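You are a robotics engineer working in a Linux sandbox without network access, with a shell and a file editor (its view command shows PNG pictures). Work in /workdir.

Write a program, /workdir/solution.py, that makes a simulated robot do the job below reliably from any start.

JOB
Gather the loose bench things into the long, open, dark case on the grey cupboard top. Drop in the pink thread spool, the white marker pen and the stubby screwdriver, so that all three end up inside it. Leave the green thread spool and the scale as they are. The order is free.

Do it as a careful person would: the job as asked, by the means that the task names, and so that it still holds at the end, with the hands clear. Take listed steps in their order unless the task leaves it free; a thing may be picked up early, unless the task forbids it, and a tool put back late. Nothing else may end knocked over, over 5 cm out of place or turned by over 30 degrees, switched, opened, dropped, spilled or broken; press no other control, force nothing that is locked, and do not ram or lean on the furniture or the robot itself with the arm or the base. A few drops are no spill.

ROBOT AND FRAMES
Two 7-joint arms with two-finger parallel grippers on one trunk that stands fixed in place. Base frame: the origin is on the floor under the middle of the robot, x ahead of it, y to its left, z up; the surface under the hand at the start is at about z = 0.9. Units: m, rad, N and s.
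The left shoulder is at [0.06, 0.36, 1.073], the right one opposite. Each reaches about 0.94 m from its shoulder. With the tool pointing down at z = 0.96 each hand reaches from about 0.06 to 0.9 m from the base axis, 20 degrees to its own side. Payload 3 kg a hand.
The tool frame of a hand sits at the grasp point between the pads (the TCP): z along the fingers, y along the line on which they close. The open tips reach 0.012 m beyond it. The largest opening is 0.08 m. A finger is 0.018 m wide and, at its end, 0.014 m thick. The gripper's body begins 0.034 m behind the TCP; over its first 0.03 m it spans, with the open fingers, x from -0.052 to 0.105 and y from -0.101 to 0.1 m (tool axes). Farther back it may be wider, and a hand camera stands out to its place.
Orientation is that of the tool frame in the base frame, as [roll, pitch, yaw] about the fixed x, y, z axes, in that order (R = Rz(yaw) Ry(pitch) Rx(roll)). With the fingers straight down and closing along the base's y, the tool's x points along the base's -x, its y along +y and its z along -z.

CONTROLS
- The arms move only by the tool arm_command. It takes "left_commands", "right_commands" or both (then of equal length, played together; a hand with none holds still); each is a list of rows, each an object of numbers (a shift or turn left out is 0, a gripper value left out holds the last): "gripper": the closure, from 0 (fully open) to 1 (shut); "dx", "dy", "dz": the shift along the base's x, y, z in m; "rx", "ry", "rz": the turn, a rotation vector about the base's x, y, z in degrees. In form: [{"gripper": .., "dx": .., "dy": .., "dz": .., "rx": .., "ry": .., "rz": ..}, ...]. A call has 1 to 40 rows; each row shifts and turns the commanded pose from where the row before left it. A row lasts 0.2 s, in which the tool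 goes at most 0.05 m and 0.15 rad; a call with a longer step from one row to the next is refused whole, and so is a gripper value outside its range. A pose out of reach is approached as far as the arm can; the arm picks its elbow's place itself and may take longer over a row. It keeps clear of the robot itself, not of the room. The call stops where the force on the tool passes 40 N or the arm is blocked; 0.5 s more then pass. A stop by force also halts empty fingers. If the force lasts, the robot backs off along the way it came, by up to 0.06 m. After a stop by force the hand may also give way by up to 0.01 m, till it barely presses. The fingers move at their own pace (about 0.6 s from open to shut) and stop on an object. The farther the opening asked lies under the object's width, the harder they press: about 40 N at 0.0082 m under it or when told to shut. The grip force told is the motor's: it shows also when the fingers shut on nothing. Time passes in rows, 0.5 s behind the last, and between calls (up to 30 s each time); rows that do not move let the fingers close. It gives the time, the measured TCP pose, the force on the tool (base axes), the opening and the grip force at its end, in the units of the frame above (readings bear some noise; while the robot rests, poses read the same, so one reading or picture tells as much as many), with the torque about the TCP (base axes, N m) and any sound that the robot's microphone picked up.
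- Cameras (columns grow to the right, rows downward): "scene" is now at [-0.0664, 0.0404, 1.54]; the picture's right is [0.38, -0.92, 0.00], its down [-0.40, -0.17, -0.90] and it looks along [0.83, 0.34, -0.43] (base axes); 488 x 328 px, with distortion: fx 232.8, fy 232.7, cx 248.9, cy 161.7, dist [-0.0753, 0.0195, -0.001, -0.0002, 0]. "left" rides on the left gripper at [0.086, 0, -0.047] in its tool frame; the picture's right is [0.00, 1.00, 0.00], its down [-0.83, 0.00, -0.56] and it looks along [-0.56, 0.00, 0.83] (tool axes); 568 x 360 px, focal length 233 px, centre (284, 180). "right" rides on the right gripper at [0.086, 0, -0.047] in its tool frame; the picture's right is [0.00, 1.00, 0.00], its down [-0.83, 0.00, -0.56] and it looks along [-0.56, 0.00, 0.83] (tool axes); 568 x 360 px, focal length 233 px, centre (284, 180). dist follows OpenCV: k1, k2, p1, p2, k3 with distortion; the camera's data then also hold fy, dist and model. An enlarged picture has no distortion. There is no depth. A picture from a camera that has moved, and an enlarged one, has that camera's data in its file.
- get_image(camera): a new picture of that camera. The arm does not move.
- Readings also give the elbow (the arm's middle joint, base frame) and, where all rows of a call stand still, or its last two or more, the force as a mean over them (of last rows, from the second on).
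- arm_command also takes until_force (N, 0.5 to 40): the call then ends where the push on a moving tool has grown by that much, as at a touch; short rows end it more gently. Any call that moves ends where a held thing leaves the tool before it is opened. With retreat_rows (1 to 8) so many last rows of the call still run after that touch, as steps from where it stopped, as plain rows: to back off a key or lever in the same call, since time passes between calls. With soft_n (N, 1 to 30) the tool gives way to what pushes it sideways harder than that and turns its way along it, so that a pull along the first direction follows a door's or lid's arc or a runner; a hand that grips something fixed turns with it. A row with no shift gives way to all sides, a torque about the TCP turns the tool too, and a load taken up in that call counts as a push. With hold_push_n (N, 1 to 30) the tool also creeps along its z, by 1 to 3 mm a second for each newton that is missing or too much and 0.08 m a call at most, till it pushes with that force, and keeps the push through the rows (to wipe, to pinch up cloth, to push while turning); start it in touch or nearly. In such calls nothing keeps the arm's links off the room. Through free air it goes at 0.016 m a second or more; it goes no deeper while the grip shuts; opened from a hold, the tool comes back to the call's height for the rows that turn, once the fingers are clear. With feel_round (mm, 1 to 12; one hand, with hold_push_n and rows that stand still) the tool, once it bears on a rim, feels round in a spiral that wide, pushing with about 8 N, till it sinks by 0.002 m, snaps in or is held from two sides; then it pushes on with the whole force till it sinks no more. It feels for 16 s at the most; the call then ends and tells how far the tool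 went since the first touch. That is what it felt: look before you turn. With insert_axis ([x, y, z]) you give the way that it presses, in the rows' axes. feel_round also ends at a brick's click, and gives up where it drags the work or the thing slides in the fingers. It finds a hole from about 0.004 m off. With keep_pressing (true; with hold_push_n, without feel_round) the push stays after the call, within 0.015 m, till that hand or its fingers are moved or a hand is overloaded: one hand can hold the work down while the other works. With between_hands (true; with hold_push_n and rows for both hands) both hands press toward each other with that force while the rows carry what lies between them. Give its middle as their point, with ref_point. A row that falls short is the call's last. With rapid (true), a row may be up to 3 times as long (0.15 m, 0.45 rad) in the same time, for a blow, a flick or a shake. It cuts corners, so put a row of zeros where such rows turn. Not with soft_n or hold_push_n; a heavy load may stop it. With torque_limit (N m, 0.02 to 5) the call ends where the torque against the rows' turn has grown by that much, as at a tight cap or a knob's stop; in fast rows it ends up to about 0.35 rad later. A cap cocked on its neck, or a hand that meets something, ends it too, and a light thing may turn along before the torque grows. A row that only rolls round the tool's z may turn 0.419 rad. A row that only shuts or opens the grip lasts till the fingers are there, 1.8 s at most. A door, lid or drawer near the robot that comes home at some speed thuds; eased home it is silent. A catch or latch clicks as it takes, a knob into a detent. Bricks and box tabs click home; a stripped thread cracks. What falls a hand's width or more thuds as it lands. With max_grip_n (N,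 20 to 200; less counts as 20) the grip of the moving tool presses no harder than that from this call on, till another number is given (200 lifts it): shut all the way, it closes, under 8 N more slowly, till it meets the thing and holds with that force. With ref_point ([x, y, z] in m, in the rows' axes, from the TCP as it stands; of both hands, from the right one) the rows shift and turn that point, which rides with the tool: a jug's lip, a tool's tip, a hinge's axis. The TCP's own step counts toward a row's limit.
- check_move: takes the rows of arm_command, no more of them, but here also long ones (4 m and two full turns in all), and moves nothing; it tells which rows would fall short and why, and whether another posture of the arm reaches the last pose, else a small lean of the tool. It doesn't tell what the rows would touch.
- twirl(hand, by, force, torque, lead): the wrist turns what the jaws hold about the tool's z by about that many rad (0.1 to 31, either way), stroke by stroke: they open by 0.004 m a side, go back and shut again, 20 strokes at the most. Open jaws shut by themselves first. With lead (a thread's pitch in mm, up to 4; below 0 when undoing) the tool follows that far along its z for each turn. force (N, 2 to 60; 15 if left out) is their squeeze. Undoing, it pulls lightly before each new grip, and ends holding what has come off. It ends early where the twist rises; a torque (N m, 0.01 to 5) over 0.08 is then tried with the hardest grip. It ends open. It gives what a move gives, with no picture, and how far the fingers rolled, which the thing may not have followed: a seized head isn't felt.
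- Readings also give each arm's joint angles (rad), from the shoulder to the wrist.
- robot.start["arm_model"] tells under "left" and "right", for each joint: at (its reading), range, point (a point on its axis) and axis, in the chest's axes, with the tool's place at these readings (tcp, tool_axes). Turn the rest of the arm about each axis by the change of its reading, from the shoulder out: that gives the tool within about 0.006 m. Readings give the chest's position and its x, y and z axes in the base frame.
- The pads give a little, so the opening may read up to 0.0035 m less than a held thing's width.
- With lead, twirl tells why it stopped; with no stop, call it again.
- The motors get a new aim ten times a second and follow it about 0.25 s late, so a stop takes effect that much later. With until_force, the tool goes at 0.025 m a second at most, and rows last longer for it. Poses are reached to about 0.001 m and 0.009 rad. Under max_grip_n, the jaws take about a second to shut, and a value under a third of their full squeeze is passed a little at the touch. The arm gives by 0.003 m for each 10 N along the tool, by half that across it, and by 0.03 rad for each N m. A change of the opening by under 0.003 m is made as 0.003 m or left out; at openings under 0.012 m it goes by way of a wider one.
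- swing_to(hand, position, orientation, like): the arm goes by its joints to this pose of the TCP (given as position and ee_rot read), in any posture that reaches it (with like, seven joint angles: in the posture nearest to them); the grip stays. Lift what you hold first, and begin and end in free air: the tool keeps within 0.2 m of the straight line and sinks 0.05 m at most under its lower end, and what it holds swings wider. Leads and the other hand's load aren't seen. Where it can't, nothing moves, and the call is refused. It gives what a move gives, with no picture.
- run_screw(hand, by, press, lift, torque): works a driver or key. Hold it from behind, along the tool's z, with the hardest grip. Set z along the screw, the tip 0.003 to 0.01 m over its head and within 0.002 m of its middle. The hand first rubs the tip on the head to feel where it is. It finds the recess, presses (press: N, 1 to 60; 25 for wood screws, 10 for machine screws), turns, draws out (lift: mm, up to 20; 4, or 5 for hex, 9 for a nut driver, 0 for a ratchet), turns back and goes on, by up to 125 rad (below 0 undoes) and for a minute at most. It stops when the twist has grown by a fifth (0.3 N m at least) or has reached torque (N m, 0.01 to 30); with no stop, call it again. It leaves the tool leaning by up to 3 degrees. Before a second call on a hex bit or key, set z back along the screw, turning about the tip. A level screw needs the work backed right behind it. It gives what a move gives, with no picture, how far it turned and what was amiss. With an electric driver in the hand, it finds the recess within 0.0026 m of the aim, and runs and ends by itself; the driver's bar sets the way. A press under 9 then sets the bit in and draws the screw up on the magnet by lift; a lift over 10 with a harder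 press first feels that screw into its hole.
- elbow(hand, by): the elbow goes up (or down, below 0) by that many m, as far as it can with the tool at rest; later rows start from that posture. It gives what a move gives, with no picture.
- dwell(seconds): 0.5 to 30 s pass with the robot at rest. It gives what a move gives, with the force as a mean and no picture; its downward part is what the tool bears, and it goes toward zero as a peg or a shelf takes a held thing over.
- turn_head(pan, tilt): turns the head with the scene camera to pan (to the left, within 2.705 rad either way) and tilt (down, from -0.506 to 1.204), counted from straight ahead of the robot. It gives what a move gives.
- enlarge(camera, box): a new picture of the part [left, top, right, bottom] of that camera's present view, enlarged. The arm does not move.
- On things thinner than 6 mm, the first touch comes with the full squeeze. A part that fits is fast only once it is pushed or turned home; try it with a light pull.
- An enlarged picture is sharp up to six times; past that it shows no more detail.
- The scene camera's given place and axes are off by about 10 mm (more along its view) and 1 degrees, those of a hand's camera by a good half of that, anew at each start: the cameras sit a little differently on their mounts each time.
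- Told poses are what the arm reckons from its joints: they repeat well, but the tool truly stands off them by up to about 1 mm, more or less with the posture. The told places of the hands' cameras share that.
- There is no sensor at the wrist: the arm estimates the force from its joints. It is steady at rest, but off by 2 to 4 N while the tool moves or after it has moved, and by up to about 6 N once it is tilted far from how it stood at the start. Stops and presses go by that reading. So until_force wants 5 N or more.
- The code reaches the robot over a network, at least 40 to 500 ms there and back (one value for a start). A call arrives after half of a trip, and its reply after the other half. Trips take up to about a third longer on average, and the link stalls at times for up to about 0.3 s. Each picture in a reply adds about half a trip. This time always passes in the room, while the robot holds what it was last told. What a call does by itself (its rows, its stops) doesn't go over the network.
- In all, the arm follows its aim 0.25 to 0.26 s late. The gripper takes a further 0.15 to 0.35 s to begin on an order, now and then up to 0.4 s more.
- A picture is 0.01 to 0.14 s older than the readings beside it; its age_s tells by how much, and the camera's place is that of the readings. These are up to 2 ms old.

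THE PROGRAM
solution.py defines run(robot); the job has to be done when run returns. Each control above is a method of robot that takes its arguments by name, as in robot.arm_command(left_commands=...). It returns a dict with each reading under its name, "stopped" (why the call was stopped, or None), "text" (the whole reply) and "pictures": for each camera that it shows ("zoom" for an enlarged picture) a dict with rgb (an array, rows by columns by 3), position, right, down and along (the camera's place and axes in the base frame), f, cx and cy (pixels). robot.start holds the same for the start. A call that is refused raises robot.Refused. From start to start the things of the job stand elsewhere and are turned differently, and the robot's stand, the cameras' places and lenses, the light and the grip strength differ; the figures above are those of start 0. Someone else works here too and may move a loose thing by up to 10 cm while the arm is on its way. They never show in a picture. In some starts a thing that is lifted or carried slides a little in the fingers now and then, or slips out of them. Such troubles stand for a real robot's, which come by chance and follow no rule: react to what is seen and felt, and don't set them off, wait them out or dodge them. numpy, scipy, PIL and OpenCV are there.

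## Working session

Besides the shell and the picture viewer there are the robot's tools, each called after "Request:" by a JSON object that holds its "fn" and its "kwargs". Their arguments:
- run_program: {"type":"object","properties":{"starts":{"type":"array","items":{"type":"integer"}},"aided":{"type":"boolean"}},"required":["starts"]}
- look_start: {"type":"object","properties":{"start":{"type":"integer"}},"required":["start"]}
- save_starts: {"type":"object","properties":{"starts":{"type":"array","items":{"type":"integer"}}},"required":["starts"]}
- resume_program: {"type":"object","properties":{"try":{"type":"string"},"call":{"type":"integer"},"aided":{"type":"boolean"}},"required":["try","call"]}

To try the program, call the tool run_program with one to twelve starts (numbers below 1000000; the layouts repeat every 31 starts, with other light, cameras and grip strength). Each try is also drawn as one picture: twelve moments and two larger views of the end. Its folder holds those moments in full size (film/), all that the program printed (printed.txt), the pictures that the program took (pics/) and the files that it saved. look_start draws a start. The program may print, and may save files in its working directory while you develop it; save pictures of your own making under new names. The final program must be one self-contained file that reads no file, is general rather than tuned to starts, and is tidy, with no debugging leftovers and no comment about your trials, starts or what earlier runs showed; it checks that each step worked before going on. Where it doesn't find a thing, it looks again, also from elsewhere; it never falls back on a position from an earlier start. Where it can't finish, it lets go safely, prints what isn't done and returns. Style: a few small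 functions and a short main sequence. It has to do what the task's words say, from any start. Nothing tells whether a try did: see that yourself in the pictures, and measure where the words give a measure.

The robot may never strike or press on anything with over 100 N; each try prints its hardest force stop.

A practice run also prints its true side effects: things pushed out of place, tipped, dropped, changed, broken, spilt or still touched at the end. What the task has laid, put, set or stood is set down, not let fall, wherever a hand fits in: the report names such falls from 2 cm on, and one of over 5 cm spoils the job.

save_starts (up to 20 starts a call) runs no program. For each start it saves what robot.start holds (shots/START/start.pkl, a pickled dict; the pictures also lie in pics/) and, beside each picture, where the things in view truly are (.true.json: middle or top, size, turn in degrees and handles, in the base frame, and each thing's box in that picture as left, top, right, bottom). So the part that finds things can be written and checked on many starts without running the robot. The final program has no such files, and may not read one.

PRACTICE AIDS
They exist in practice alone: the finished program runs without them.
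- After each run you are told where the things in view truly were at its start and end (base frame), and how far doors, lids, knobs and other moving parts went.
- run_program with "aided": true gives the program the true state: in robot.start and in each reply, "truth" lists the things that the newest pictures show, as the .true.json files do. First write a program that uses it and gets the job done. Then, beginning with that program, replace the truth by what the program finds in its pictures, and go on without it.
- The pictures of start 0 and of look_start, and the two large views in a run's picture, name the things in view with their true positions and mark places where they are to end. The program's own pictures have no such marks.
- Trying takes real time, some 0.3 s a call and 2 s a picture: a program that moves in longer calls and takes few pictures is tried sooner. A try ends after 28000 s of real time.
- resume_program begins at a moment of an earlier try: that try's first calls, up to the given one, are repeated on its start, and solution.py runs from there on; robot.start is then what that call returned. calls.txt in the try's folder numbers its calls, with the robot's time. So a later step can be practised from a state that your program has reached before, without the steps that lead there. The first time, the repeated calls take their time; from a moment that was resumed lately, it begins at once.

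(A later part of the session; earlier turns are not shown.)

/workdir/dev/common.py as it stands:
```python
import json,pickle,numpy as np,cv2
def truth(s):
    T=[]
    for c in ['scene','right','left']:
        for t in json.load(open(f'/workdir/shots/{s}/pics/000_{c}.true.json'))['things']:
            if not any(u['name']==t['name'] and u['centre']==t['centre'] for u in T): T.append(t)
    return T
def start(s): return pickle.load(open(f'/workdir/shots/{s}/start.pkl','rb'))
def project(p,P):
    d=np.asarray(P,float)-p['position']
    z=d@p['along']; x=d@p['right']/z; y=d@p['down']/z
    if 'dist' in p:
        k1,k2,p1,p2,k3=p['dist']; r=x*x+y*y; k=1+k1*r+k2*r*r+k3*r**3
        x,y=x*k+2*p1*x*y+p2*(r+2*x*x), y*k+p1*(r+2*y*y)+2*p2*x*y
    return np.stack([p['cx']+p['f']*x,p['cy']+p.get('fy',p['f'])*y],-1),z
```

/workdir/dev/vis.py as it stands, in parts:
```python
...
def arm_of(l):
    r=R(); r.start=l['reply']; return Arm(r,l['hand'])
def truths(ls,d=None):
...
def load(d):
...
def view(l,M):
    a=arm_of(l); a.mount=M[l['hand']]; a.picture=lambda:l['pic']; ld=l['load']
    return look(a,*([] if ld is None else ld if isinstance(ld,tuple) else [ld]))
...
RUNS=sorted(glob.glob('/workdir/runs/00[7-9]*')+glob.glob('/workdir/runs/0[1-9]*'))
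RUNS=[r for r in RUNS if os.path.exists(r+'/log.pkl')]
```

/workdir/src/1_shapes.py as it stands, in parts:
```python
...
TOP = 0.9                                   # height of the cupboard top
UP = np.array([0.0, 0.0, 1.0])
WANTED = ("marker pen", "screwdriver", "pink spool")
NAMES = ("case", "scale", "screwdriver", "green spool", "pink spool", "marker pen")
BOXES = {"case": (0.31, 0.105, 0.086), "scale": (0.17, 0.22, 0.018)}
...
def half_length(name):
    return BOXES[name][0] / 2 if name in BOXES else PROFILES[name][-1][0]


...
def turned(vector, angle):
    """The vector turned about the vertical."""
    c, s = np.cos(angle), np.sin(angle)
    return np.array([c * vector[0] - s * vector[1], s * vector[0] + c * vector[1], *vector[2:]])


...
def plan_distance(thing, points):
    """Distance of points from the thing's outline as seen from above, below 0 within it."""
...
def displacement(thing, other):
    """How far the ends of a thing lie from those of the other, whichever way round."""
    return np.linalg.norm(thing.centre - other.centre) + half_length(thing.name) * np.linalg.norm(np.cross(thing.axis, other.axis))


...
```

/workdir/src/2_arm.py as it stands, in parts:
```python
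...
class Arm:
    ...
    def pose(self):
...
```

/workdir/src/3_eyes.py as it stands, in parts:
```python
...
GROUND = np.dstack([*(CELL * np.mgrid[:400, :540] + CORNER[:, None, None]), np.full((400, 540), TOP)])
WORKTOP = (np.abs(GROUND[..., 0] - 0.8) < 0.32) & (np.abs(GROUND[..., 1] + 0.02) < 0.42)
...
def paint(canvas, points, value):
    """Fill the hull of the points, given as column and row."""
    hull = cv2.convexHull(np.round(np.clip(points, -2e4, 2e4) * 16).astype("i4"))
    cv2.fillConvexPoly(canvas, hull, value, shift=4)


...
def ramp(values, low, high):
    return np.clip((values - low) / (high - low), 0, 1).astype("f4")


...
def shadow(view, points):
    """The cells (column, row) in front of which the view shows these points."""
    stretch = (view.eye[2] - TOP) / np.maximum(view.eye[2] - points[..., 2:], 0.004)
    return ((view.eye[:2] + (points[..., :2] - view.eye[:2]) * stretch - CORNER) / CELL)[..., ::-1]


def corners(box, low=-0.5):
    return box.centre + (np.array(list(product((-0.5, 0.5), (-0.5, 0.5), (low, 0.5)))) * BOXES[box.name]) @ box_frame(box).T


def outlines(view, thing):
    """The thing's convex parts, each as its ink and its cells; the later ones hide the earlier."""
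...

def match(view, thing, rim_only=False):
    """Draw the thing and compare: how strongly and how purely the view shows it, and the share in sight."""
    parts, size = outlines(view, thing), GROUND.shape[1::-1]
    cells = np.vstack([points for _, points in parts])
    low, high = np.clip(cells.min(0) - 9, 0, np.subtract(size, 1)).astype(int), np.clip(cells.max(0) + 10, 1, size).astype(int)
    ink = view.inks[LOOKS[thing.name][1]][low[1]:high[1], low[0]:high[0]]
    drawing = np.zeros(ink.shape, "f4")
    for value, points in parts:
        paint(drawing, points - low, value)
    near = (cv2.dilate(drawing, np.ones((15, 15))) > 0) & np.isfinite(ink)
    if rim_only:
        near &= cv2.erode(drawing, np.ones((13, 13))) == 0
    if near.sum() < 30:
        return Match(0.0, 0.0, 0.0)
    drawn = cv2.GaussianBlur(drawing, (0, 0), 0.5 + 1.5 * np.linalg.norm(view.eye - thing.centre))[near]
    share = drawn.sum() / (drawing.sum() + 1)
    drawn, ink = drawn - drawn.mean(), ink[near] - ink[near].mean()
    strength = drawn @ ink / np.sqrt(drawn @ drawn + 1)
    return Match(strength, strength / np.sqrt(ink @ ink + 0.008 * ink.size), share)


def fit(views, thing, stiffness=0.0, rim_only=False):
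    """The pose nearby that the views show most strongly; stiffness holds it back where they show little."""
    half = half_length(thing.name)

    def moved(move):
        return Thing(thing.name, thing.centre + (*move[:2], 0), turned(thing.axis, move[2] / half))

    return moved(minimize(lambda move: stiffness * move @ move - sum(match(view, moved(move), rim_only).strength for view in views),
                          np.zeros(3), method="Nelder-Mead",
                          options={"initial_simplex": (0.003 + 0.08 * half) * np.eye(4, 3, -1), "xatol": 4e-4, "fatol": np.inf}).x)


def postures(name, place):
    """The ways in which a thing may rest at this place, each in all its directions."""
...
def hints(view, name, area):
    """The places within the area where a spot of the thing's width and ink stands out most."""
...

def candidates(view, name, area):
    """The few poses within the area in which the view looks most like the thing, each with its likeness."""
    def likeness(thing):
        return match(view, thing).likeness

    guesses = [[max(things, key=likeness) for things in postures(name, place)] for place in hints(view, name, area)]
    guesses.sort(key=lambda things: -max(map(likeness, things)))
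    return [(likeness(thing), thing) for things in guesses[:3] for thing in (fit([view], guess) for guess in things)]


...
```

```bash
cd /workdir/dev; for f in both.sh vis.py t_survey.py t_close.py crops.py dbg.py logsheet.py; do echo "#### $f"; cat $f; done
```

```text
#### both.sh
cd /workdir/dev; s=$1; shift; (python3 $s 0 "$@" > /tmp/p1.txt 2>&1 & python3 $s 1 "$@" > /tmp/p2.txt 2>&1; wait); cat /tmp/p1.txt /tmp/p2.txt
#### vis.py
import sys,time,glob,os; os.environ['OMP_NUM_THREADS']='1'; os.environ['OPENBLAS_NUM_THREADS']='1'; sys.path.insert(0,'/workdir/dev')
from common import *
cv2.setNumThreads(1)
for f in ['1_shapes.py','2_arm.py','3_eyes.py','4_plan.py']: exec(compile(open('/workdir/src/'+f).read(),'/workdir/src/'+f,'exec'))
np.set_printoptions(precision=1,suppress=True,linewidth=200)
TN={'black case of eyelet boxes':'case','kitchen scale':'scale','marker pen':'marker pen','stubby screwdriver':'screwdriver','thread spool':'pink spool'}
class R: pass
def arm_of(l):
    r=R(); r.start=l['reply']; return Arm(r,l['hand'])
def truths(ls,d=None):
    S={}
    if d: S.update({n:t for n,t in scene_of_start(int(d.split('start')[-1])%31).items() if n in ('scale','green spool')})
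    for t in sum([l['truth'] for l in ls],[]):
        if t['name'] not in TN: continue
        n=TN[t['name']]; a=np.radians(t['yaw'])
        if n=='pink spool' and t['yaw']==0 and t['centre'][0]>0.8 and t['tilt']<1: n='green spool'
        S[n]=Thing(n,np.array(t['centre']),UP if 'spool' in n and t['tilt']<45 else np.array([np.cos(a),np.sin(a),0]))
    return S
def scene_of_start(s): return truths([dict(truth=[dict(t,tilt=t.get('tilt',0)) for t in truth(s)])])
def load(d):
    L=pickle.load(open(d+'/log.pkl','rb')); M={}
    for h in SIDE:
        if any(l['by']=='calibrate' for l in L): ms=[mount_error(l['pic']) for l in L if l['hand']==h and l['by']=='calibrate']
        else:
            ps=[l['pic'] for l in L if l['hand']==h and arm_of(l).width>0.078 and arm_of(l).pose[2]<1.3]+[l['pic'] for l in L[:2] if l['hand']==h]
            ps.append(dict(json.load(open(f'{d}/pics/000_{h}.json')),rgb=cv2.imread(f'{d}/pics/000_{h}.png')[...,::-1])); ps[-1].update({k:ps[0][k] for k in ('f','cx','cy')})
            ms=[mount_error(p) for p in ps]
        ms=[m for m in ms if m]
        if ms:
            F=np.array([np.r_[m[0],0.1*m[1]] for m in ms]); D=np.linalg.norm(F[:,None]-F,axis=2)
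            M[h]=ms[np.argmin(np.minimum(D,0.002).sum(1)+np.abs(F[:,3]))]
        else: M[h]=None
    return [l for l in L if l['by']!='calibrate'],M
def view(l,M):
    a=arm_of(l); a.mount=M[l['hand']]; a.picture=lambda:l['pic']; ld=l['load']
    return look(a,*([] if ld is None else ld if isinstance(ld,tuple) else [ld]))
def rivals(r):
    if not r: return []
    return [round(float(r[0][0]),2)]+[round(float(s),2) for s,t in r if np.linalg.norm(t.centre-r[0][1].centre)>0.07][:1]
def err(t,u):
    a=np.degrees(np.arctan2(t.axis[1],t.axis[0])-np.arctan2(u.axis[1],u.axis[0])); m=360 if t.name=='screwdriver' else 180
    return np.r_[(t.centre-u.centre)*1000,0 if 'spool' in t.name else (a+m/2)%m-m/2]
def show(v,things=(),inks=('white','dark','pink')):
    a=np.ascontiguousarray(np.clip(np.nan_to_num(v.colours[...,::-1])*130,0,255).astype('u1'))
    b=np.stack([np.nan_to_num(v.inks[k],nan=.5)*255 for k in inks],-1).astype('u1')
    for t in things:
        for _,p in outlines(v,t):
            h=cv2.convexHull(np.round(np.clip(p,-2e4,2e4)*16).astype('i4')); cv2.polylines(a,[h],True,(0,255,255),1,shift=4)
    return np.hstack([a[::-1,::-1],b[::-1,::-1]])
RUNS=sorted(glob.glob('/workdir/runs/00[7-9]*')+glob.glob('/workdir/runs/0[1-9]*'))
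RUNS=[r for r in RUNS if os.path.exists(r+'/log.pkl')]
#### t_survey.py
from vis import *
V=[];SC={n:[] for n in NAMES};ER={n:[] for n in NAMES};FP={n:[0] for n in NAMES}
for d in RUNS[int(sys.argv[1])::2]:
  L,M=load(d); gone=set()
  for i,l in enumerate(L):
    if not(l['hand']=='right' and arm_of(l).pose[2]>1.3): continue
    t0=time.time(); vs=[view(k,M) for k in L[i-1:i+1]]; S=find_things(vs); T=truths(L[i-1:i+1],d); bad=0
    T={n:t for n,t in T.items() if n not in WANTED or plan_distance(T['case'],t.centre)>0}
    for n in NAMES:
        e=err(S[n],T[n]) if n in S and n in T else None; r=rivals(find_things.info[n])
        if n in WANTED and n not in T:
            FP[n].append((r+[0])[0])
            if r and r[0]>0.6: print(d[-11:],i,'FALSE',n,r,(find_things.info[n][0][1].centre*100)); bad=1
            continue
        SC[n].append((r+[0,0])[:2])
        if e is not None: ER[n].append(e)
        if n not in S or r[0]<0.65 or e is not None and (np.abs(e[:2]).max()>15 or abs(e[2])>6 or abs(e[3])>15): print(d[-11:],i,n,e if n in S else 'MISSING',r); bad=1
    if bad: V.append(np.hstack([show(v,S.values(),('white','dark spot','pink')) for v in vs]))
print('%.1fs'%(time.time()-t0))
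for n in NAMES: print(n,'best min %.2f med %.2f rival max %.2f false max %.2f'%(np.min(SC[n],0)[0],np.median(SC[n],0)[0],np.max(SC[n],0)[1],max(FP[n])),np.median(ER[n],0),np.abs(ER[n]).max(0))
if V: cv2.imwrite(f'/workdir/dev/s{sys.argv[1]}.png',np.vstack(V[:4]))
#### t_close.py
from vis import *
V=[];E=[]
for d in RUNS[int(sys.argv[1])::2]:
    L,M=load(d); S=None
    for i,l in enumerate(L):
        if l['hand']=='right' and arm_of(l).pose[2]>1.3 and L[i+1:] and L[i+1]['by'] in('approach','survey','push_free'): S=find_things([view(k,M) for k in L[i-1:i+1]])
        if l['by'] in('approach',):
            T=truths([l],d); a=arm_of(l); n=min([n for n in WANTED if n in T],key=lambda n:np.linalg.norm((T[n].centre-a.pose[:3])[:2]))
            if n not in S: print(d[-11:],i,n,'not in survey'); S[n]=T[n]
            S0=dict(S); v=view(l,M); ok=refresh(v,S,n); e=err(S[n],T[n]); et=(e[:3])@axes_of(np.r_[0,0,0,0,0,a.pose[5]]); r=rivals(refresh.info[n]) or [0]
            E.append((WANTED.index(n),*et,e[3],r[0]))
            if not ok or np.abs(e[:2]).max()>3.5 or abs(e[3])>4 or r[0]<0.7: print(d[-11:],i,n,ok,et,e[3].round(1),r,M[l['hand']] is None); V.append(show(v,S.values(),('white','dark spot','pink')))
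            for m in S:
                if m in T and m!=n and m not in WANTED and plan_distance(T[m],T[n].centre)<0.13:
                    P=T[n].centre; g=1000*(plan_distance(S[m],S[n].centre)-plan_distance(T[m],P))
                    if abs(g)>5: print('      ',d[-11:],i,m,'gap err %.0f'%g,err(S0[m],T[m]),err(S[m],T[m]),'%.2f %.2f'%refresh.info[m][1:])
E=np.array(E); np.set_printoptions(precision=2)
for k in range(3): print(WANTED[k],np.median(E[E[:,0]==k,1:],0),E[E[:,0]==k,1:].std(0),E[E[:,0]==k,-1].min())
while len(V)%2 or not V: V.append(show(v)*0)
cv2.imwrite(f'/workdir/dev/c{sys.argv[1]}.png',np.vstack([np.hstack(V[i:i+2]) for i in range(0,min(len(V),8),2)]))
#### crops.py
from vis import *
n=sys.argv[1]; rows=[]
for d in RUNS[:16]:
    L,M=load(d); T=truths(L[:2],d); t=T[n]; V=[]
    ls=L[:2]+[l for l in L if l['by']=='approach' and n in truths([l]) and np.linalg.norm((truths([l])[n].centre-arm_of(l).pose[:3])[:2])<0.06][:1]
    for l in ls:
        v=view(l,M); t=truths([l]).get(n,T[n]); c=shadow(v,t.centre); a=t.axis[1::-1]; b=np.array([-a[1],a[0]])
        A=np.c_[a/2,b/2,c-a*50-b*25]
        V.append(cv2.warpAffine(np.clip(v.colours[...,::-1]*140,0,255).astype('u1'),A,(200,100),flags=cv2.WARP_INVERSE_MAP|cv2.INTER_LINEAR))
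    while len(V)<3: V.append(V[0]*0)
    r=np.hstack(V); cv2.putText(r,d.split('start')[-1],(2,12),0,.45,(0,255,255)); rows.append(r)
cv2.imwrite(f'a{sys.argv[2]}.png',np.hstack([np.vstack(rows[:8]),np.vstack(rows[8:])]))
#### dbg.py
from vis import *
np.set_printoptions(precision=3)
for key,n in [('start33','marker pen'),('start40','marker pen'),('start44','marker pen'),('start39','screwdriver'),('start43','screwdriver'),('start44','screwdriver')]:
    d=[r for r in RUNS if r.endswith(key)][0]; L,M=load(d); vs=[view(l,M) for l in L[:2]]; T=truths(L[:2],d); t=T[n]
    print(key,n,t.centre)
    for v in vs:
        for m in ('case','scale'):
            if n!='case' and m in T: v=without(v,fit([v],T[m]))
        u=fit([v],t); print('  at truth',np.array(match(v,u)),err(u,t), 'hints',[np.round(np.linalg.norm(h-t.centre[:2]),2) .item() for h in hints(v,n,WORKTOP)])
        print('    ',[(round(float(s),2),err(c,t).round().tolist()) for s,c in candidates(v,n,WORKTOP) if np.linalg.norm(c.centre-t.centre)<0.15])
#### logsheet.py
import sys,glob; sys.path.insert(0,'dev')
from common import *
L=pickle.load(open(sys.argv[1]+'/log.pkl','rb'))
idx=[int(a) for a in sys.argv[2:]] or [i for i,l in enumerate(L) if l['reply'][l['hand']+'_position'][2]<1.28]
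V=[]
for i in idx:
    v=cv2.resize(L[i]['pic']['rgb'][...,::-1],None,fx=.75,fy=.75,interpolation=cv2.INTER_AREA); cv2.putText(v,str(i),(3,15),0,.5,(0,255,255)); V.append(v)
while len(V)%4: V.append(V[0]*0)
cv2.imwrite('dev/a.png',np.vstack([np.hstack(V[i:i+4]) for i in range(0,len(V),4)]))
```

View /workdir/start0/pics/000_scene.png

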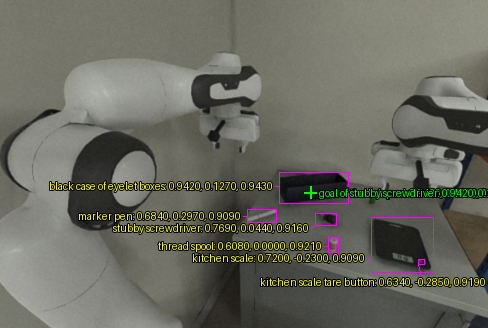

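```bash
cd /workdir; python3 dev/logsheet.py runs/008_start31 0 1 2 3 4 5 6 7 8 9 10 11 12 13 14 15 16 17 18 19; python3 - <<'E'
import pickle
L=pickle.load(open('/workdir/runs/008_start31/log.pkl','rb'))
print([(i,l['hand'][0],l['by']) for i,l in enumerate(L)])
E
```

```text
[(0, 'l', 'survey'), (1, 'r', 'survey'), (2, 'l', 'survey'), (3, 'l', 'survey'), (4, 'r', 'survey'), (5, 'l', 'approach'), (6, 'l', 'pick_up'), (7, 'l', 'pick_up'), (8, 'l', 'drop_in'), (9, 'l', 'drop_in'), (10, 'l', 'survey'), (11, 'r', 'survey'), (12, 'l', 'survey'), (13, 'l', 'survey'), (14, 'r', 'survey'), (15, 'l', 'approach'), (16, 'l', 'pick_up'), (17, 'l', 'pick_up'), (18, 'l', 'drop_in'), (19, 'l', 'drop_in'), (20, 'l', 'survey'), (21, 'r', 'survey'), (22, 'l', 'survey'), (23, 'l', 'survey'), (24, 'r', 'survey'), (25, 'l', 'approach'), (26, 'l', 'pick_up'), (27, 'l', 'survey'), (28, 'r', 'survey'), (29, 'l', 'survey'), (30, 'l', 'survey'), (31, 'r', 'survey'), (32, 'l', 'approach'), (33, 'l', 'pick_up'), (34, 'l', 'pick_up'), (35, 'l', 'drop_in'), (36, 'l', 'drop_in'), (37, 'l', 'survey'), (38, 'r', 'survey'), (39, 'l', 'survey'), (40, 'l', 'survey'), (41, 'r', 'survey')]
```

View /workdir/dev/a.png

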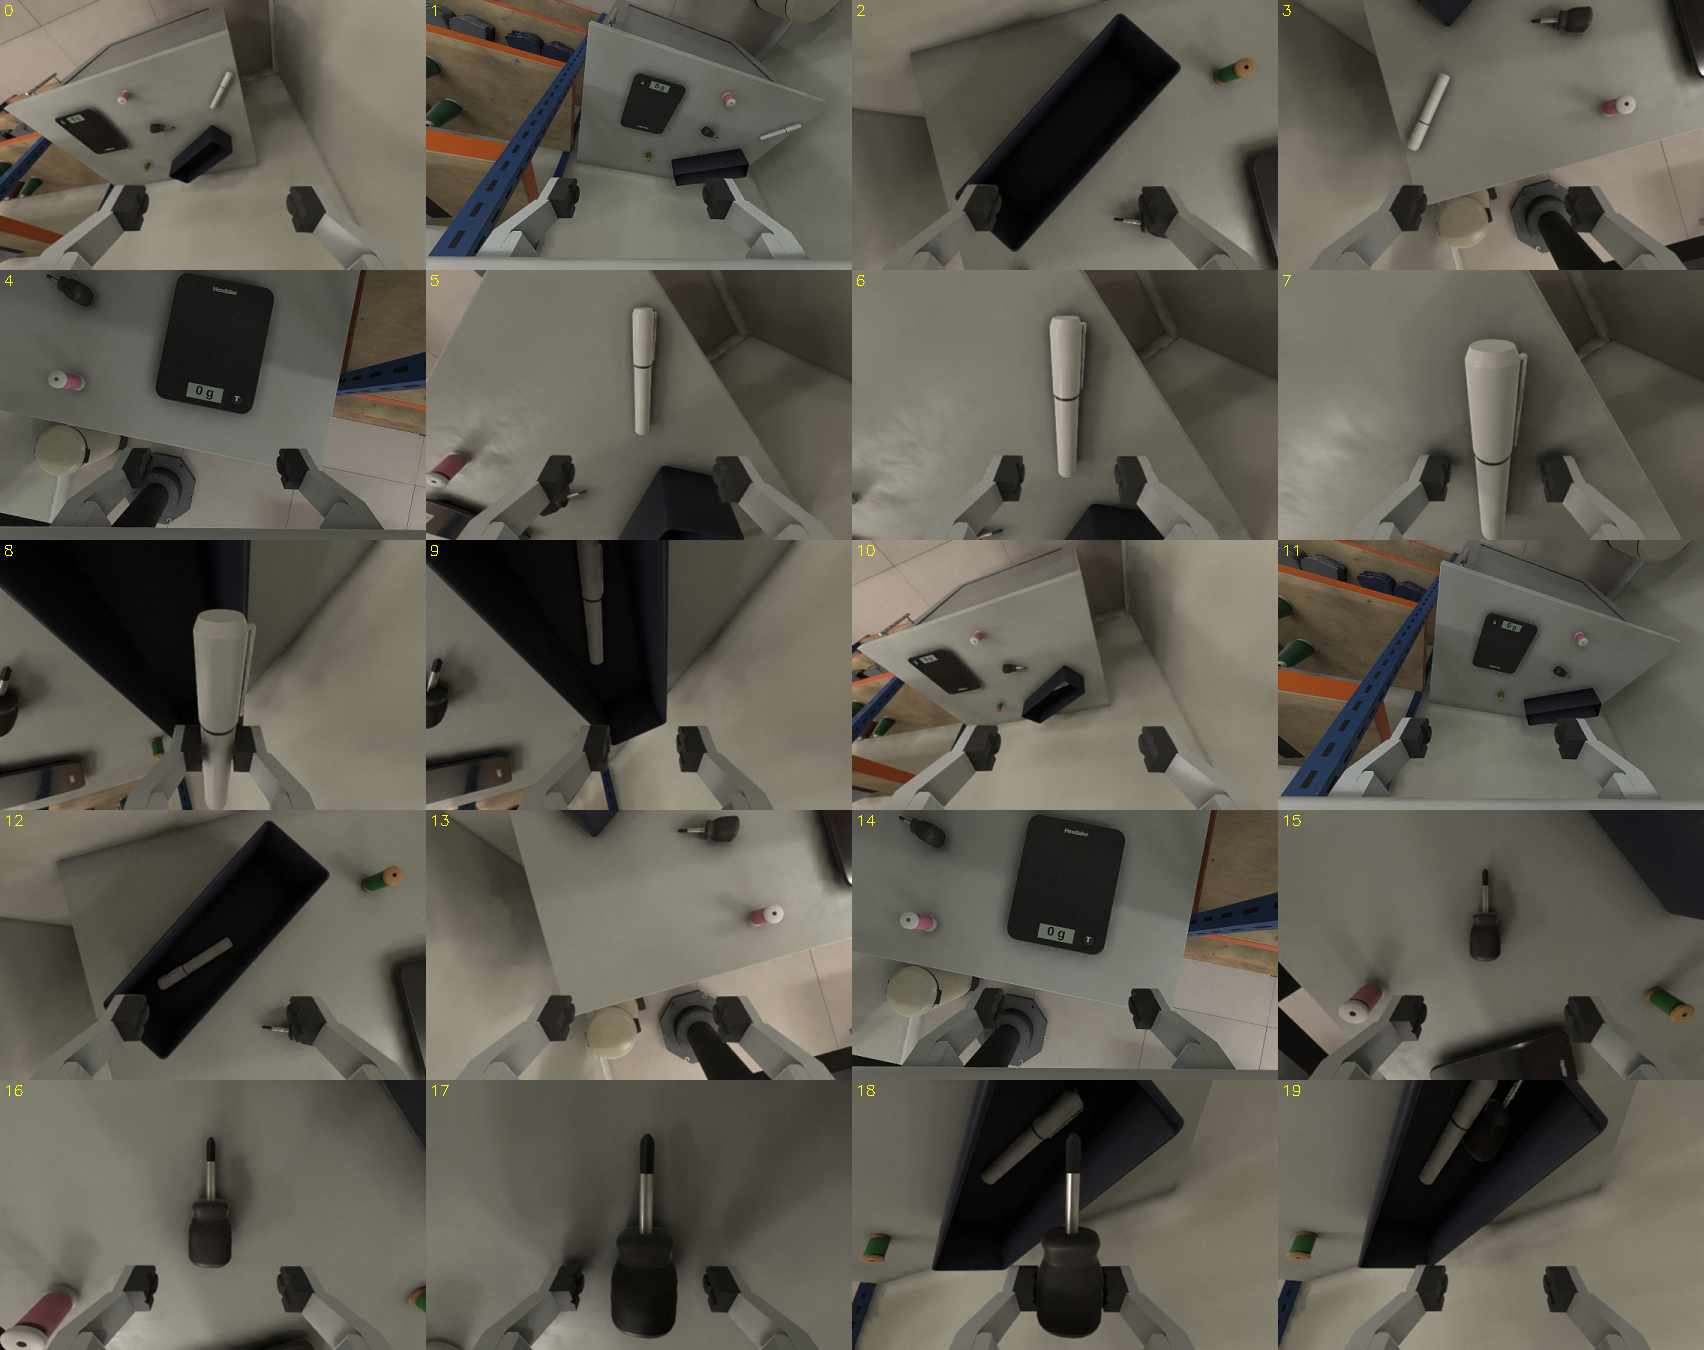

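```bash
cd /workdir/dev; cat > t_in.py <<'E'
from vis import *
V=[]
for d in RUNS:
    L,M=load(d); got=0
    for i,l in list(enumerate(L))[::-1]:
        a=arm_of(l); T=truths([l],d)
        if 'case' not in T or 'screwdriver' not in T or plan_distance(T['case'],T['screwdriver'].centre)>0: continue
        kind='over' if l['by']=='survey' and a.pose[2]<1.3 and abs(a.pose[0]-T['case'].centre[0])<0.15 else 'drop' if l['by']=='drop_in' and l['load'] is None else None
        if kind!=sys.argv[1]: continue
        v=view(l,M); t=T['case']; c=shadow(v,t.centre*(1,1,0)+TOP*UP); ax=t.axis[1::-1]; b=np.array([-ax[1],ax[0]])
        A=np.c_[ax/2,b/2,c-ax*100-b*40]
        im=cv2.warpAffine(np.clip(np.nan_to_num(v.colours[...,::-1])*500,0,255).astype('u1'),A,(400,160),flags=cv2.WARP_INVERSE_MAP|cv2.INTER_LINEAR)
        cv2.putText(im,d.split('start')[-1]+' #%d'%i,(2,12),0,.45,(0,0,255)); V.append(im); got+=1
        if got>=1: break
while len(V)%4: V.append(V[0]*0)
cv2.imwrite('a.png' if sys.argv[1]=='over' else 'b.png',np.vstack([np.hstack(V[i:i+4]) for i in range(0,len(V),4)]))
E
python3 t_in.py over & python3 t_in.py drop; wait
```

```text
(no output)
```

View /workdir/dev/a.png

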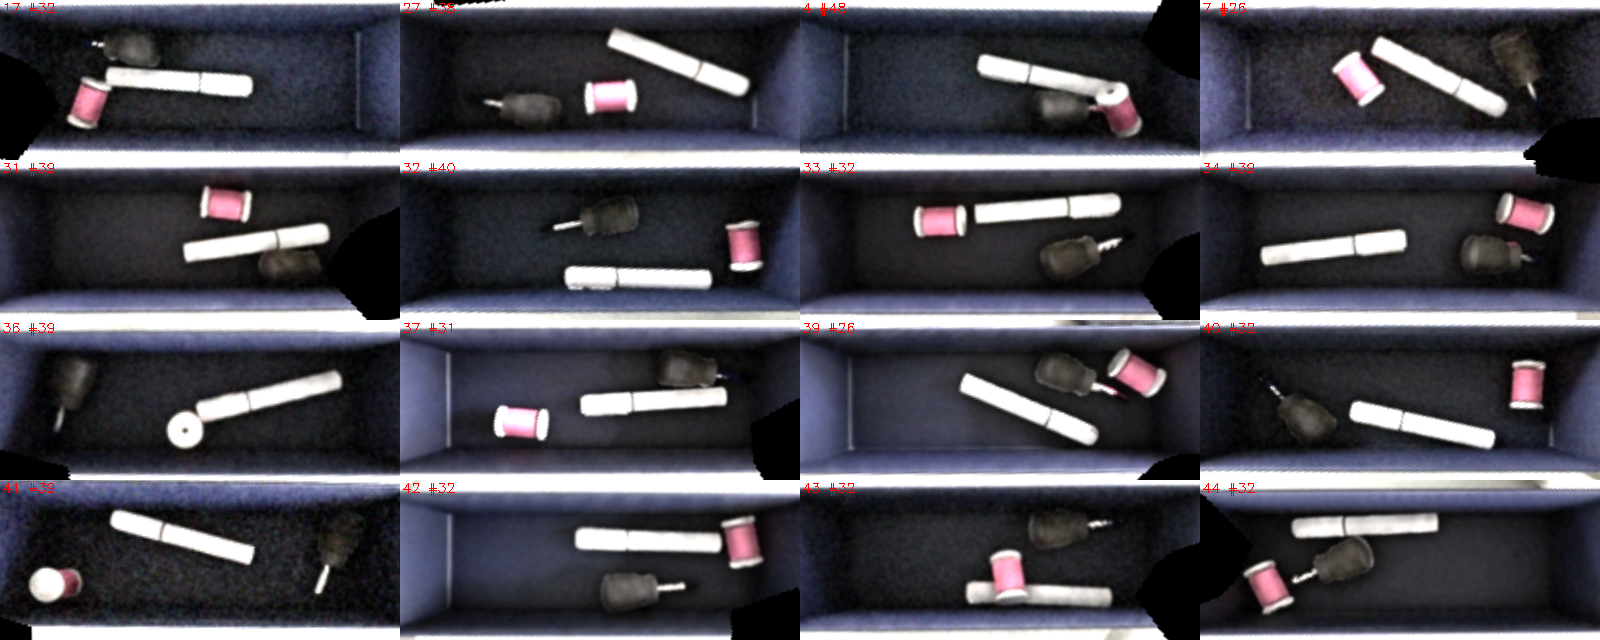

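View /workdir/dev/b.png

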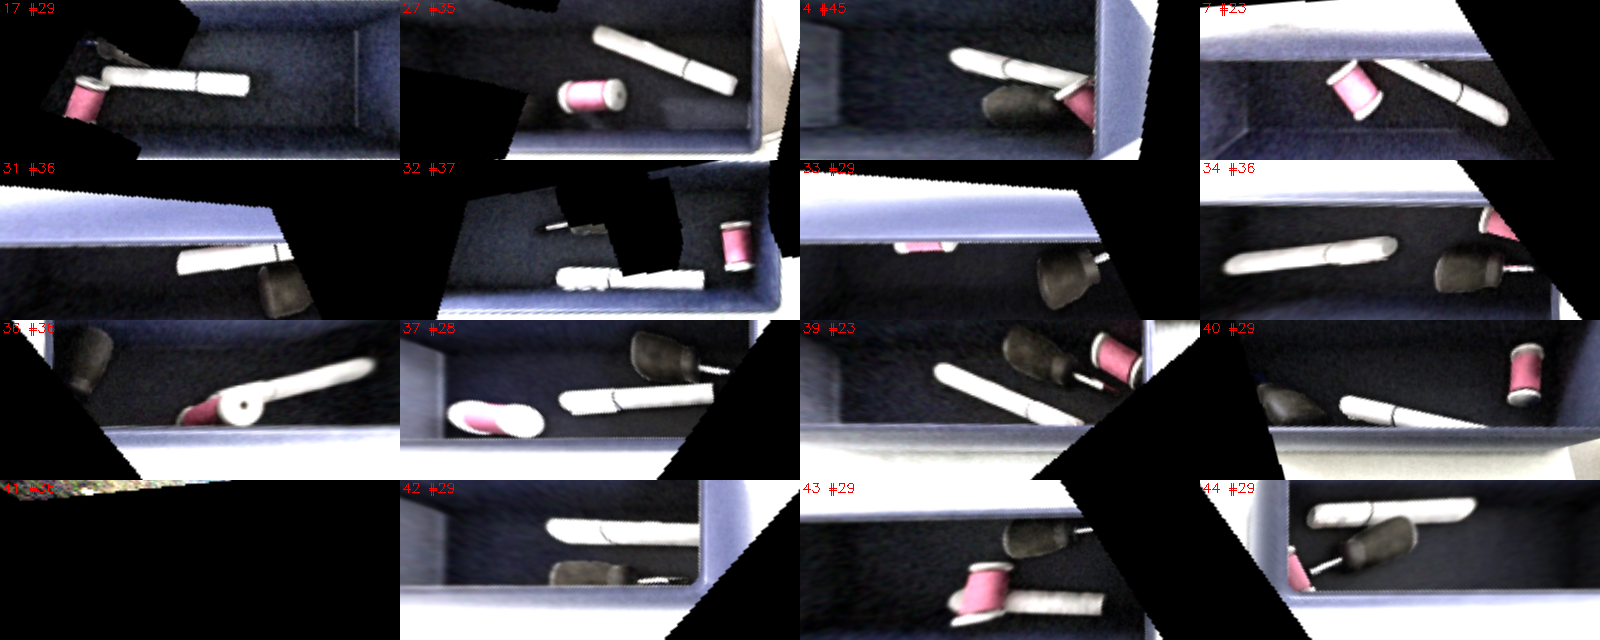

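```bash
cd /workdir/dev; cat > t_in.py <<'E'
from vis import *
V=[]
for d in RUNS:
    L,M=load(d); got=0
    for i,l in list(enumerate(L))[::-1]:
        a=arm_of(l); T=truths([l],d)
        if 'case' not in T or 'screwdriver' not in T or plan_distance(T['case'],T['screwdriver'].centre)>0: continue
        if not( l['by']=='survey' and a.pose[2]<1.3 and abs(a.pose[0]-T['case'].centre[0])<0.15): continue
        v=view(l,M); t=T['case']; c=shadow(v,t.centre*(1,1,0)+TOP*UP); ax=t.axis[1::-1]; b=np.array([-ax[1],ax[0]])
        A=np.c_[ax/2,b/2,c-ax*100-b*40]
        C=cv2.GaussianBlur(v.colours,(0,0),1.0); r,g,bl=np.moveaxis(C,2,0)
        def at(p): q=shadow(v,p); return C[int(round(q[1])),int(round(q[0]))]*100
        s=T['screwdriver']; fl=C[plan_distance(t,GROUND)<-0.01]
        print(d[-8:],'handle',at(s.centre-0.026*s.axis),'floor',np.nanmedian(fl,0)*100,'pen',at(T['marker pen'].centre) if 'marker pen' in T else '', 'wall',at(t.centre+0.052*turned(t.axis,np.pi/2)+0.02*UP),at(t.centre-0.052*turned(t.axis,np.pi/2)+0.02*UP))
        ink=np.nan_to_num(ramp((r+g)/2/(bl+0.02),0.75,0.95)); ink2=np.nan_to_num(ramp((r+g)/2-0.8*bl,0.0,0.05))
        im=np.hstack([cv2.warpAffine((k*255).astype('u1'),A,(400,160),flags=cv2.WARP_INVERSE_MAP|cv2.INTER_LINEAR) for k in (ink,ink2)])
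        V.append(im); break
while len(V)%2: V.append(V[0]*0)
cv2.imwrite('a.png',np.vstack([np.hstack(V[i:i+2]) for i in range(0,len(V),2)]))
E
python3 t_in.py
```

```text
_start17 handle [16.7 16.2 15.7] floor [ 9.3  9.6 11.5] pen [79.8 78.3 80.1] wall [14.6 15.3 20.8] [14.7 15.5 19.6]
_start27 handle [16.6 15.9 15.8] floor [8.3 8.  8.8] pen [62.1 61.1 60.7] wall [12.7 12.7 15.8] [21.7 22.  28. ]
7_start4 handle [25.6 24.3 24.1] floor [ 8.2  8.8 10.5] pen [55.9 55.2 54.8] wall [15.4 16.8 21. ] [13.2 14.2 19.6]
7_start7 handle [13.  11.9 10.1] floor [10.2  9.4 10.3] pen [67.9 66.1 66.5] wall [13.6 13.4 16.3] [24.3 24.3 31.8]
_start31 handle [11.6 10.6  9. ] floor [8.8 8.3 8.5] pen [61.9 60.3 59.7] wall [10.4 10.4 12.1] [28.5 28.3 35.7]
_start32 handle [10.8 10.5  9. ] floor [7.1 7.6 8.6] pen [57.7 57.  58.7] wall [ 7.7  8.3 11. ] [20.1 21.3 28.4]
_start33 handle [15.  13.2 11.5] floor [7.7 7.2 7.6] pen [60.1 59.  58.2] wall [15.2 15.  18.1] [22.2 22.7 30.3]
_start34 handle [16.2 15.2 13.6] floor [9.1 8.8 9.3] pen [56.7 55.7 54.8] wall [11.1 11.3 13.8] [25.  25.7 32. ]
_start36 handle [17.3 16.7 15.6] floor [6.9 6.8 7.5] pen [58.4 57.  55.8] wall [23.1 23.3 30.9] [11.3 12.  14.8]
_start37 handle [18.5 17.6 17.5] floor [11.4 11.2 13.6] pen [71.8 70.6 71.6] wall [20.1 20.5 25.9] [17.  17.1 20.8]
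_start39 handle [15.4 14.6 13.3] floor [10.8 10.8 12.5] pen [67.8 66.7 67.6] wall [14.9 15.5 19.3] [20.7 21.2 29.3]
_start40 handle [17.8 16.8 15.8] floor [8.  8.  8.6] pen [74.6 73.9 75.8] wall [10.  10.8 13.5] [23.7 24.9 31. ]
_start41 handle [7.2 6.9 5.9] floor [7.3 7.1 7.5] pen [61.9 60.1 59.5] wall [19.5 20.6 29.7] [13.5 15.  18. ]
_start42 handle [20.7 19.7 19.3] floor [10.  10.4 12.9] pen [67.8 67.1 68.3] wall [22.  22.7 28.7] [11.8 12.2 15.1]
_start43 handle [14.6 13.5 11.8] floor [7.3 7.3 7.9] pen [38.  37.5 37.1] wall [ 7.4  7.6 10.9] [26.7 27.2 33.8]
_start44 handle [16.6 15.6 13.7] floor [ 9.3  9.3 10. ] pen [45.3 44.6 43.9] wall [25.3 26.  33.6] [10.1 10.4 12.6]
```

View /workdir/dev/a.png

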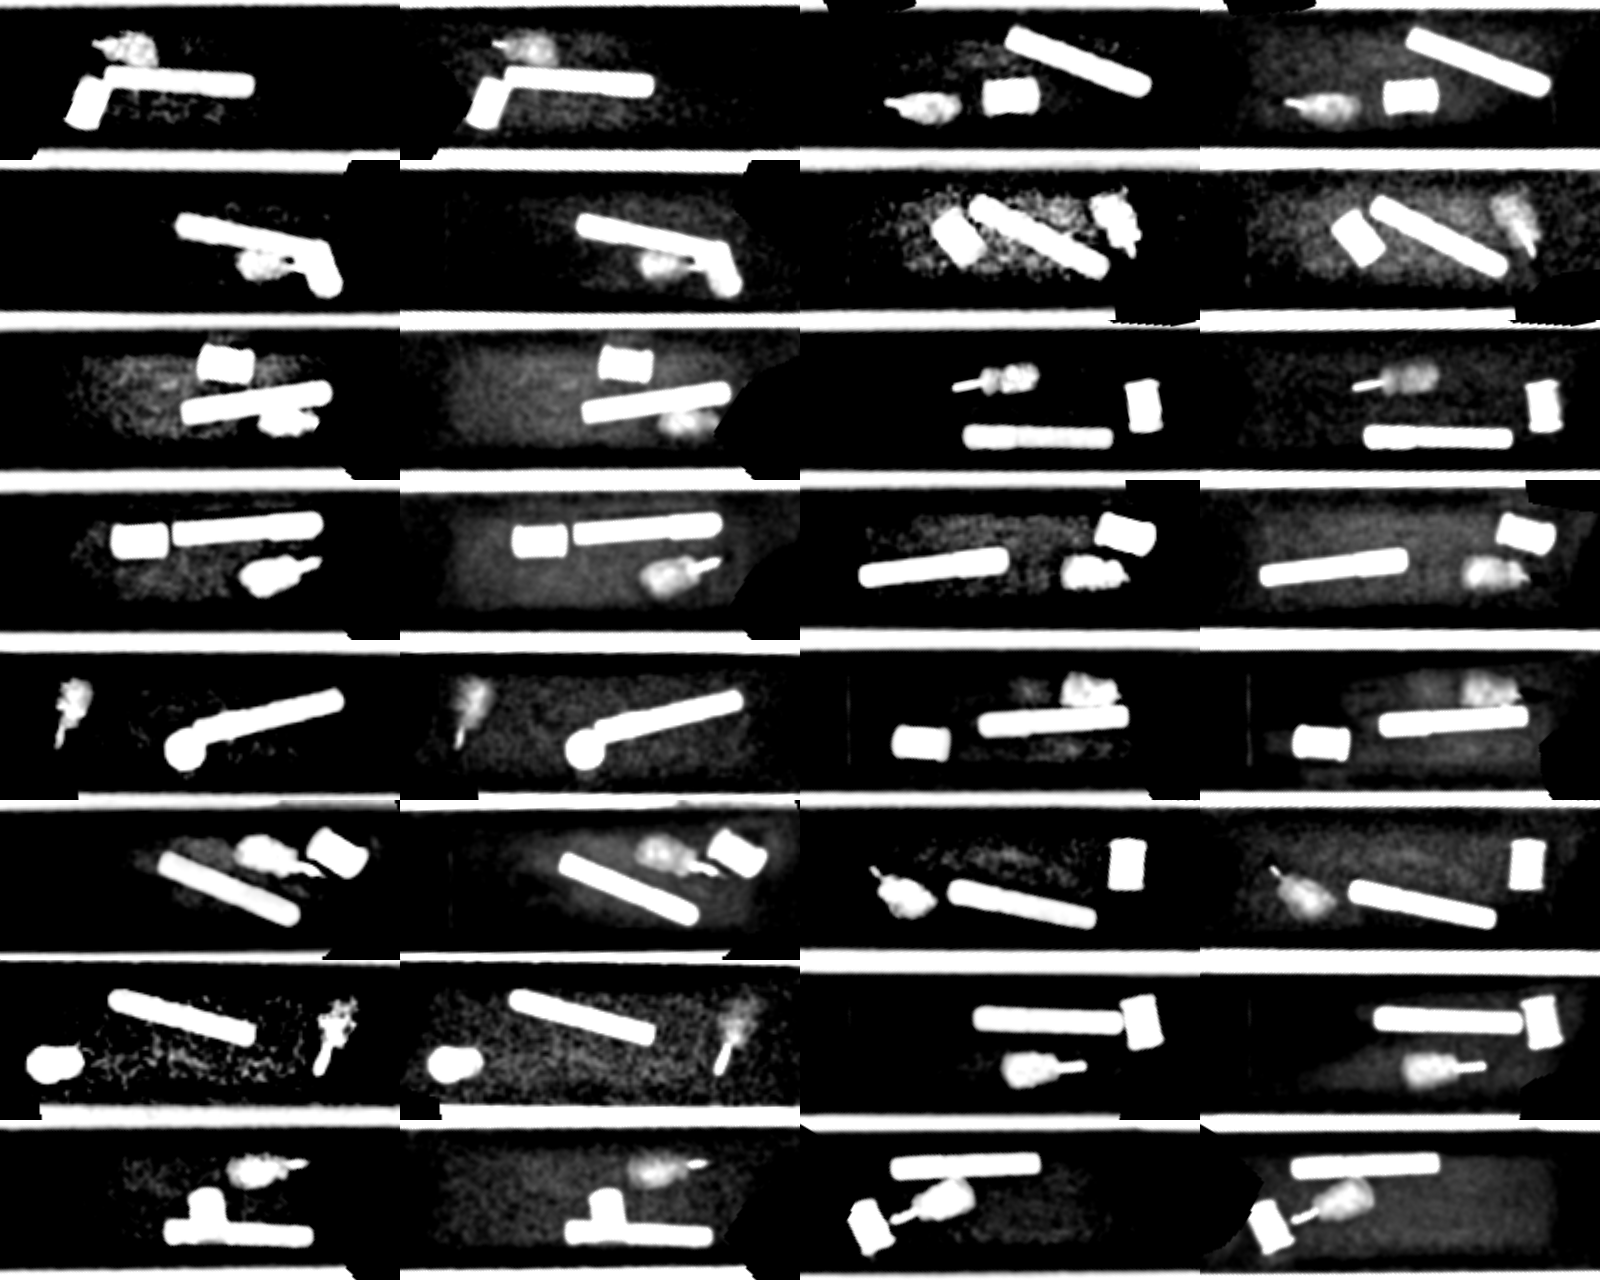

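```bash
cd /workdir; cp -r src src_v2; python3 - <<'E'
import re
p='src/1_shapes.py'; s=open(p).read()
s=s.replace('NAMES = ("case", "scale", "screwdriver", "green spool", "pink spool", "marker pen")','NAMES = ("case", "scale", "green spool", "pink spool", "screwdriver", "marker pen")')
s=s.replace('WANTED = ("marker pen", "screwdriver", "pink spool")','WANTED = ("marker pen", "screwdriver", "pink spool")')
open(p,'w').write(s)
p='src/3_eyes.py'; s=open(p).read()
s=s.replace('def match(view, thing, rim_only=False):','def match(view, thing):')
s=s.replace('    if rim_only:\n','    if thing.name in BOXES and view.eye[2] < TOP + 0.29:        # from near by, only its edges count\n')
s=s.replace('def fit(views, thing, stiffness=0.0, rim_only=False):','def fit(views, thing, stiffness=0.0):').replace('moved(move), rim_only)','moved(move))')
i=s.index('def candidates(')
s=s[:i]+'''def score(view, thing):
    """The thing's likeness, less where the same look goes on beyond its ends, as an edge does."""
    beyond = [match(view, thing._replace(centre=thing.centre + ends * half_length(thing.name) * thing.axis * (1, 1, 0)))
              for ends in (-2, 2) if thing.name == "marker pen"]
    return match(view, thing).likeness - 0.5 * max([0] + [each.likeness for each in beyond])


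def candidates(view, name, area):
    """The few poses within the area in which the view looks most like the thing, each with its score."""
    def likeness(thing):
        return match(view, thing).likeness

    guesses = [[max(things, key=likeness) for things in postures(name, place)] for place in hints(view, name, area)]
    guesses.sort(key=lambda things: -max(map(likeness, things)))
    return [(score(view, thing), thing) for things in guesses[:3] for thing in (fit([view], guess) for guess in things)]


def search(views, name, area, least=0.55):
    """The pose of the thing on which the views agree best, or None."""
    found = [candidates(view, name, area) for view in views]

    def support(own, thing):
        scores = [max([0] + [score for score, other in them if np.linalg.norm(other.centre - thing.centre) < 0.06]) for them in found]
        weights = [match(view, thing).share for view in views]
        return (own + np.dot(scores, weights) / (sum(weights) + 0.1)) / 2

    ranked = sorted(((support(*each), each[1]) for them in found for each in them), key=lambda each: -each[0])
    INFO[name]=ranked #DEV
    return fit(views, ranked[0][1]) if ranked and ranked[0][0] > least else None
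INFO={} #DEV


def without(view, thing):
    """The view with what the thing covers hidden; light things still show before the case's lower half."""
    inks = {}
    for name, ink in view.inks.items():
        cover = np.zeros(ink.shape, "u1")
        for _, points in [(1, shadow(view, corners(thing, 0)))] if thing.name == "case" and "dark" not in name else outlines(view, thing):
            paint(cover, points, 1)
        inks[name] = np.where(cv2.dilate(cover, np.ones((7, 7))), np.nan, ink)
    return view._replace(inks=inks)


def find_things(views, names, area=WORKTOP):
    """Those of the named things that the views show within the area, none of them on another."""
    scene = {}
    for name in names:
        if thing := search(views, name, area):
            scene[name] = thing
            views = [without(view, fit([view], thing, 2e3)) for view in views]
            area = area & (plan_distance(thing, GROUND) > 0)
    return scene


def contents(view, case):
    """The wanted things that a view from above shows within the case, whose inside is dark and bluish."""
    mouth = np.zeros(GROUND.shape[:2], "u1")
    paint(mouth, shadow(view, corners(fit([view], case), 0.5)), 1)
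    inside = cv2.erode(mouth, np.ones((9, 9)))[..., None] > 0
    red, green, blue = np.moveaxis(np.where(inside, cv2.GaussianBlur(view.colours, (0, 0), 1.0), np.nan), 2, 0)
    inks = dict.fromkeys(("white", "pink", "pink or white"), ramp(red, 0.27, 0.4))
    inks["dark spot"] = ramp((red + green) / 2 / (blue + 0.02), 0.78, 0.95)
    return set(find_things([view._replace(inks=inks)], ("marker pen", "pink spool", "screwdriver"), plan_distance(case, GROUND) < 0))


def refresh(view, scene, name):
    """Correct the scene from a close view; False if the named thing is not seen about where it was."""
    seen = set()
    for known in [scene[other] for other in NAMES if other in scene]:
        if known.name == name != "case":
            thing = search([view], name, plan_distance(known, GROUND) < 0.025, 0.45)
        else:
            thing = fit([view], known, 5e3)
            INFO[known.name]=match(view,thing) #DEV
            if match(view, thing).likeness < 0.7 or displacement(thing, known) > 0.04:
                thing = None
        if thing:
            scene[known.name] = thing
            seen.add(known.name)
        view = without(view, scene[known.name])
    return name in seen


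def in_place(view, thing, others):
    """Whether a view from just above the thing shows it where it was."""
    for other in others:
        view = without(view, other)
    now = fit([view], thing)
    INFO['in_place']=match(view,now),displacement(now,thing),now #DEV
    return match(view, now).likeness > 0.5 and displacement(now, thing) < 0.012
'''
open(p,'w').write(s)
E
cd dev; sed -i 's/find_things.info\[n\]/INFO[n]/g; s/S=find_things(vs)/S=find_things(vs,NAMES)/' t_survey.py; sed -i 's/refresh.info/INFO/g; s/for k in L\[i-1:i+1\]\])/for k in L[i-1:i+1]],NAMES)/' t_close.py; time sh both.sh t_survey.py
```

```text
008_start31 21 FALSE screwdriver [0.65, 0.6] [ 52.  -43.5  91.8]
008_start31 28 FALSE screwdriver [0.65, 0.57] [ 52.1 -43.7  91.8]
008_start31 38 FALSE screwdriver [0.63, 0.58] [ 52.1 -43.5  91.8]
1.1s
case best min 0.80 med 0.87 rival max 0.57 false max 0.00 [-0.2  1.3  0.  -0. ] [6.4 7.8 0.  1.3]
scale best min 0.75 med 0.77 rival max 0.54 false max 0.00 [ 3.1  2.8  0.  -1.8] [8.2 7.7 0.  2.7]
green spool best min 0.84 med 0.90 rival max 0.00 false max 0.00 [-2.8 -0.8  0.5  0. ] [3.4 2.8 0.5 0. ]
pink spool best min 0.85 med 0.87 rival max 0.20 false max 0.22 [-0.5 -3.   0.5  0. ] [ 8.3 11.4  0.5  0. ]
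screwdriver best min 0.81 med 0.84 rival max 0.62 false max 0.65 [-1.8 -0.4  1.5 -0.2] [ 5.1  9.7  4.1 13.3]
marker pen best min 0.65 med 0.85 rival max 0.55 false max 0.60 [ 0.6 -3.3  0.  -0. ] [ 7.  11.3  0.   1.4]
008_start34 38 FALSE screwdriver [0.68, 0.57] [47.  40.9 91.2]
008_start37 30 FALSE screwdriver [0.67, 0.59] [47.2 41.2 91.2]
008_start37 30 FALSE marker pen [0.62, 0.29] [ 45.8 -42.2  90.9]
008_start44 1 marker pen [-0.8 -5.6  0.  -0.1] [0.63, 0.38]
008_start44 11 marker pen [-0.8 -5.2  0.   0.2] [0.63, 0.36]
1.1s
case best min 0.82 med 0.89 rival max 0.54 false max 0.00 [ 2.  -1.8  0.   0. ] [10.4  8.1  0.   2.1]
scale best min 0.76 med 0.77 rival max 0.53 false max 0.00 [ 0.8 -1.8  0.  -1.3] [9.2 6.7 0.  2.9]
green spool best min 0.77 med 0.90 rival max 0.00 false max 0.00 [-2.7 -7.   0.5  0. ] [14.2  8.9  0.5  0. ]
pink spool best min 0.84 med 0.88 rival max 0.54 false max 0.00 [-3.4 -1.4  0.5  0. ] [7.9 8.5 0.5 0. ]
screwdriver best min 0.81 med 0.84 rival max 0.68 false max 0.68 [-1.9 -0.5  1.5 -3. ] [ 5.7  8.7  4.1 11.4]
marker pen best min 0.63 med 0.86 rival max 0.62 false max 0.62 [-2.1 -5.2  0.  -0.6] [8.6 6.7 1.  1.4]
real	1m20.938s
user	2m28.206s
sys	0m0.788s
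```

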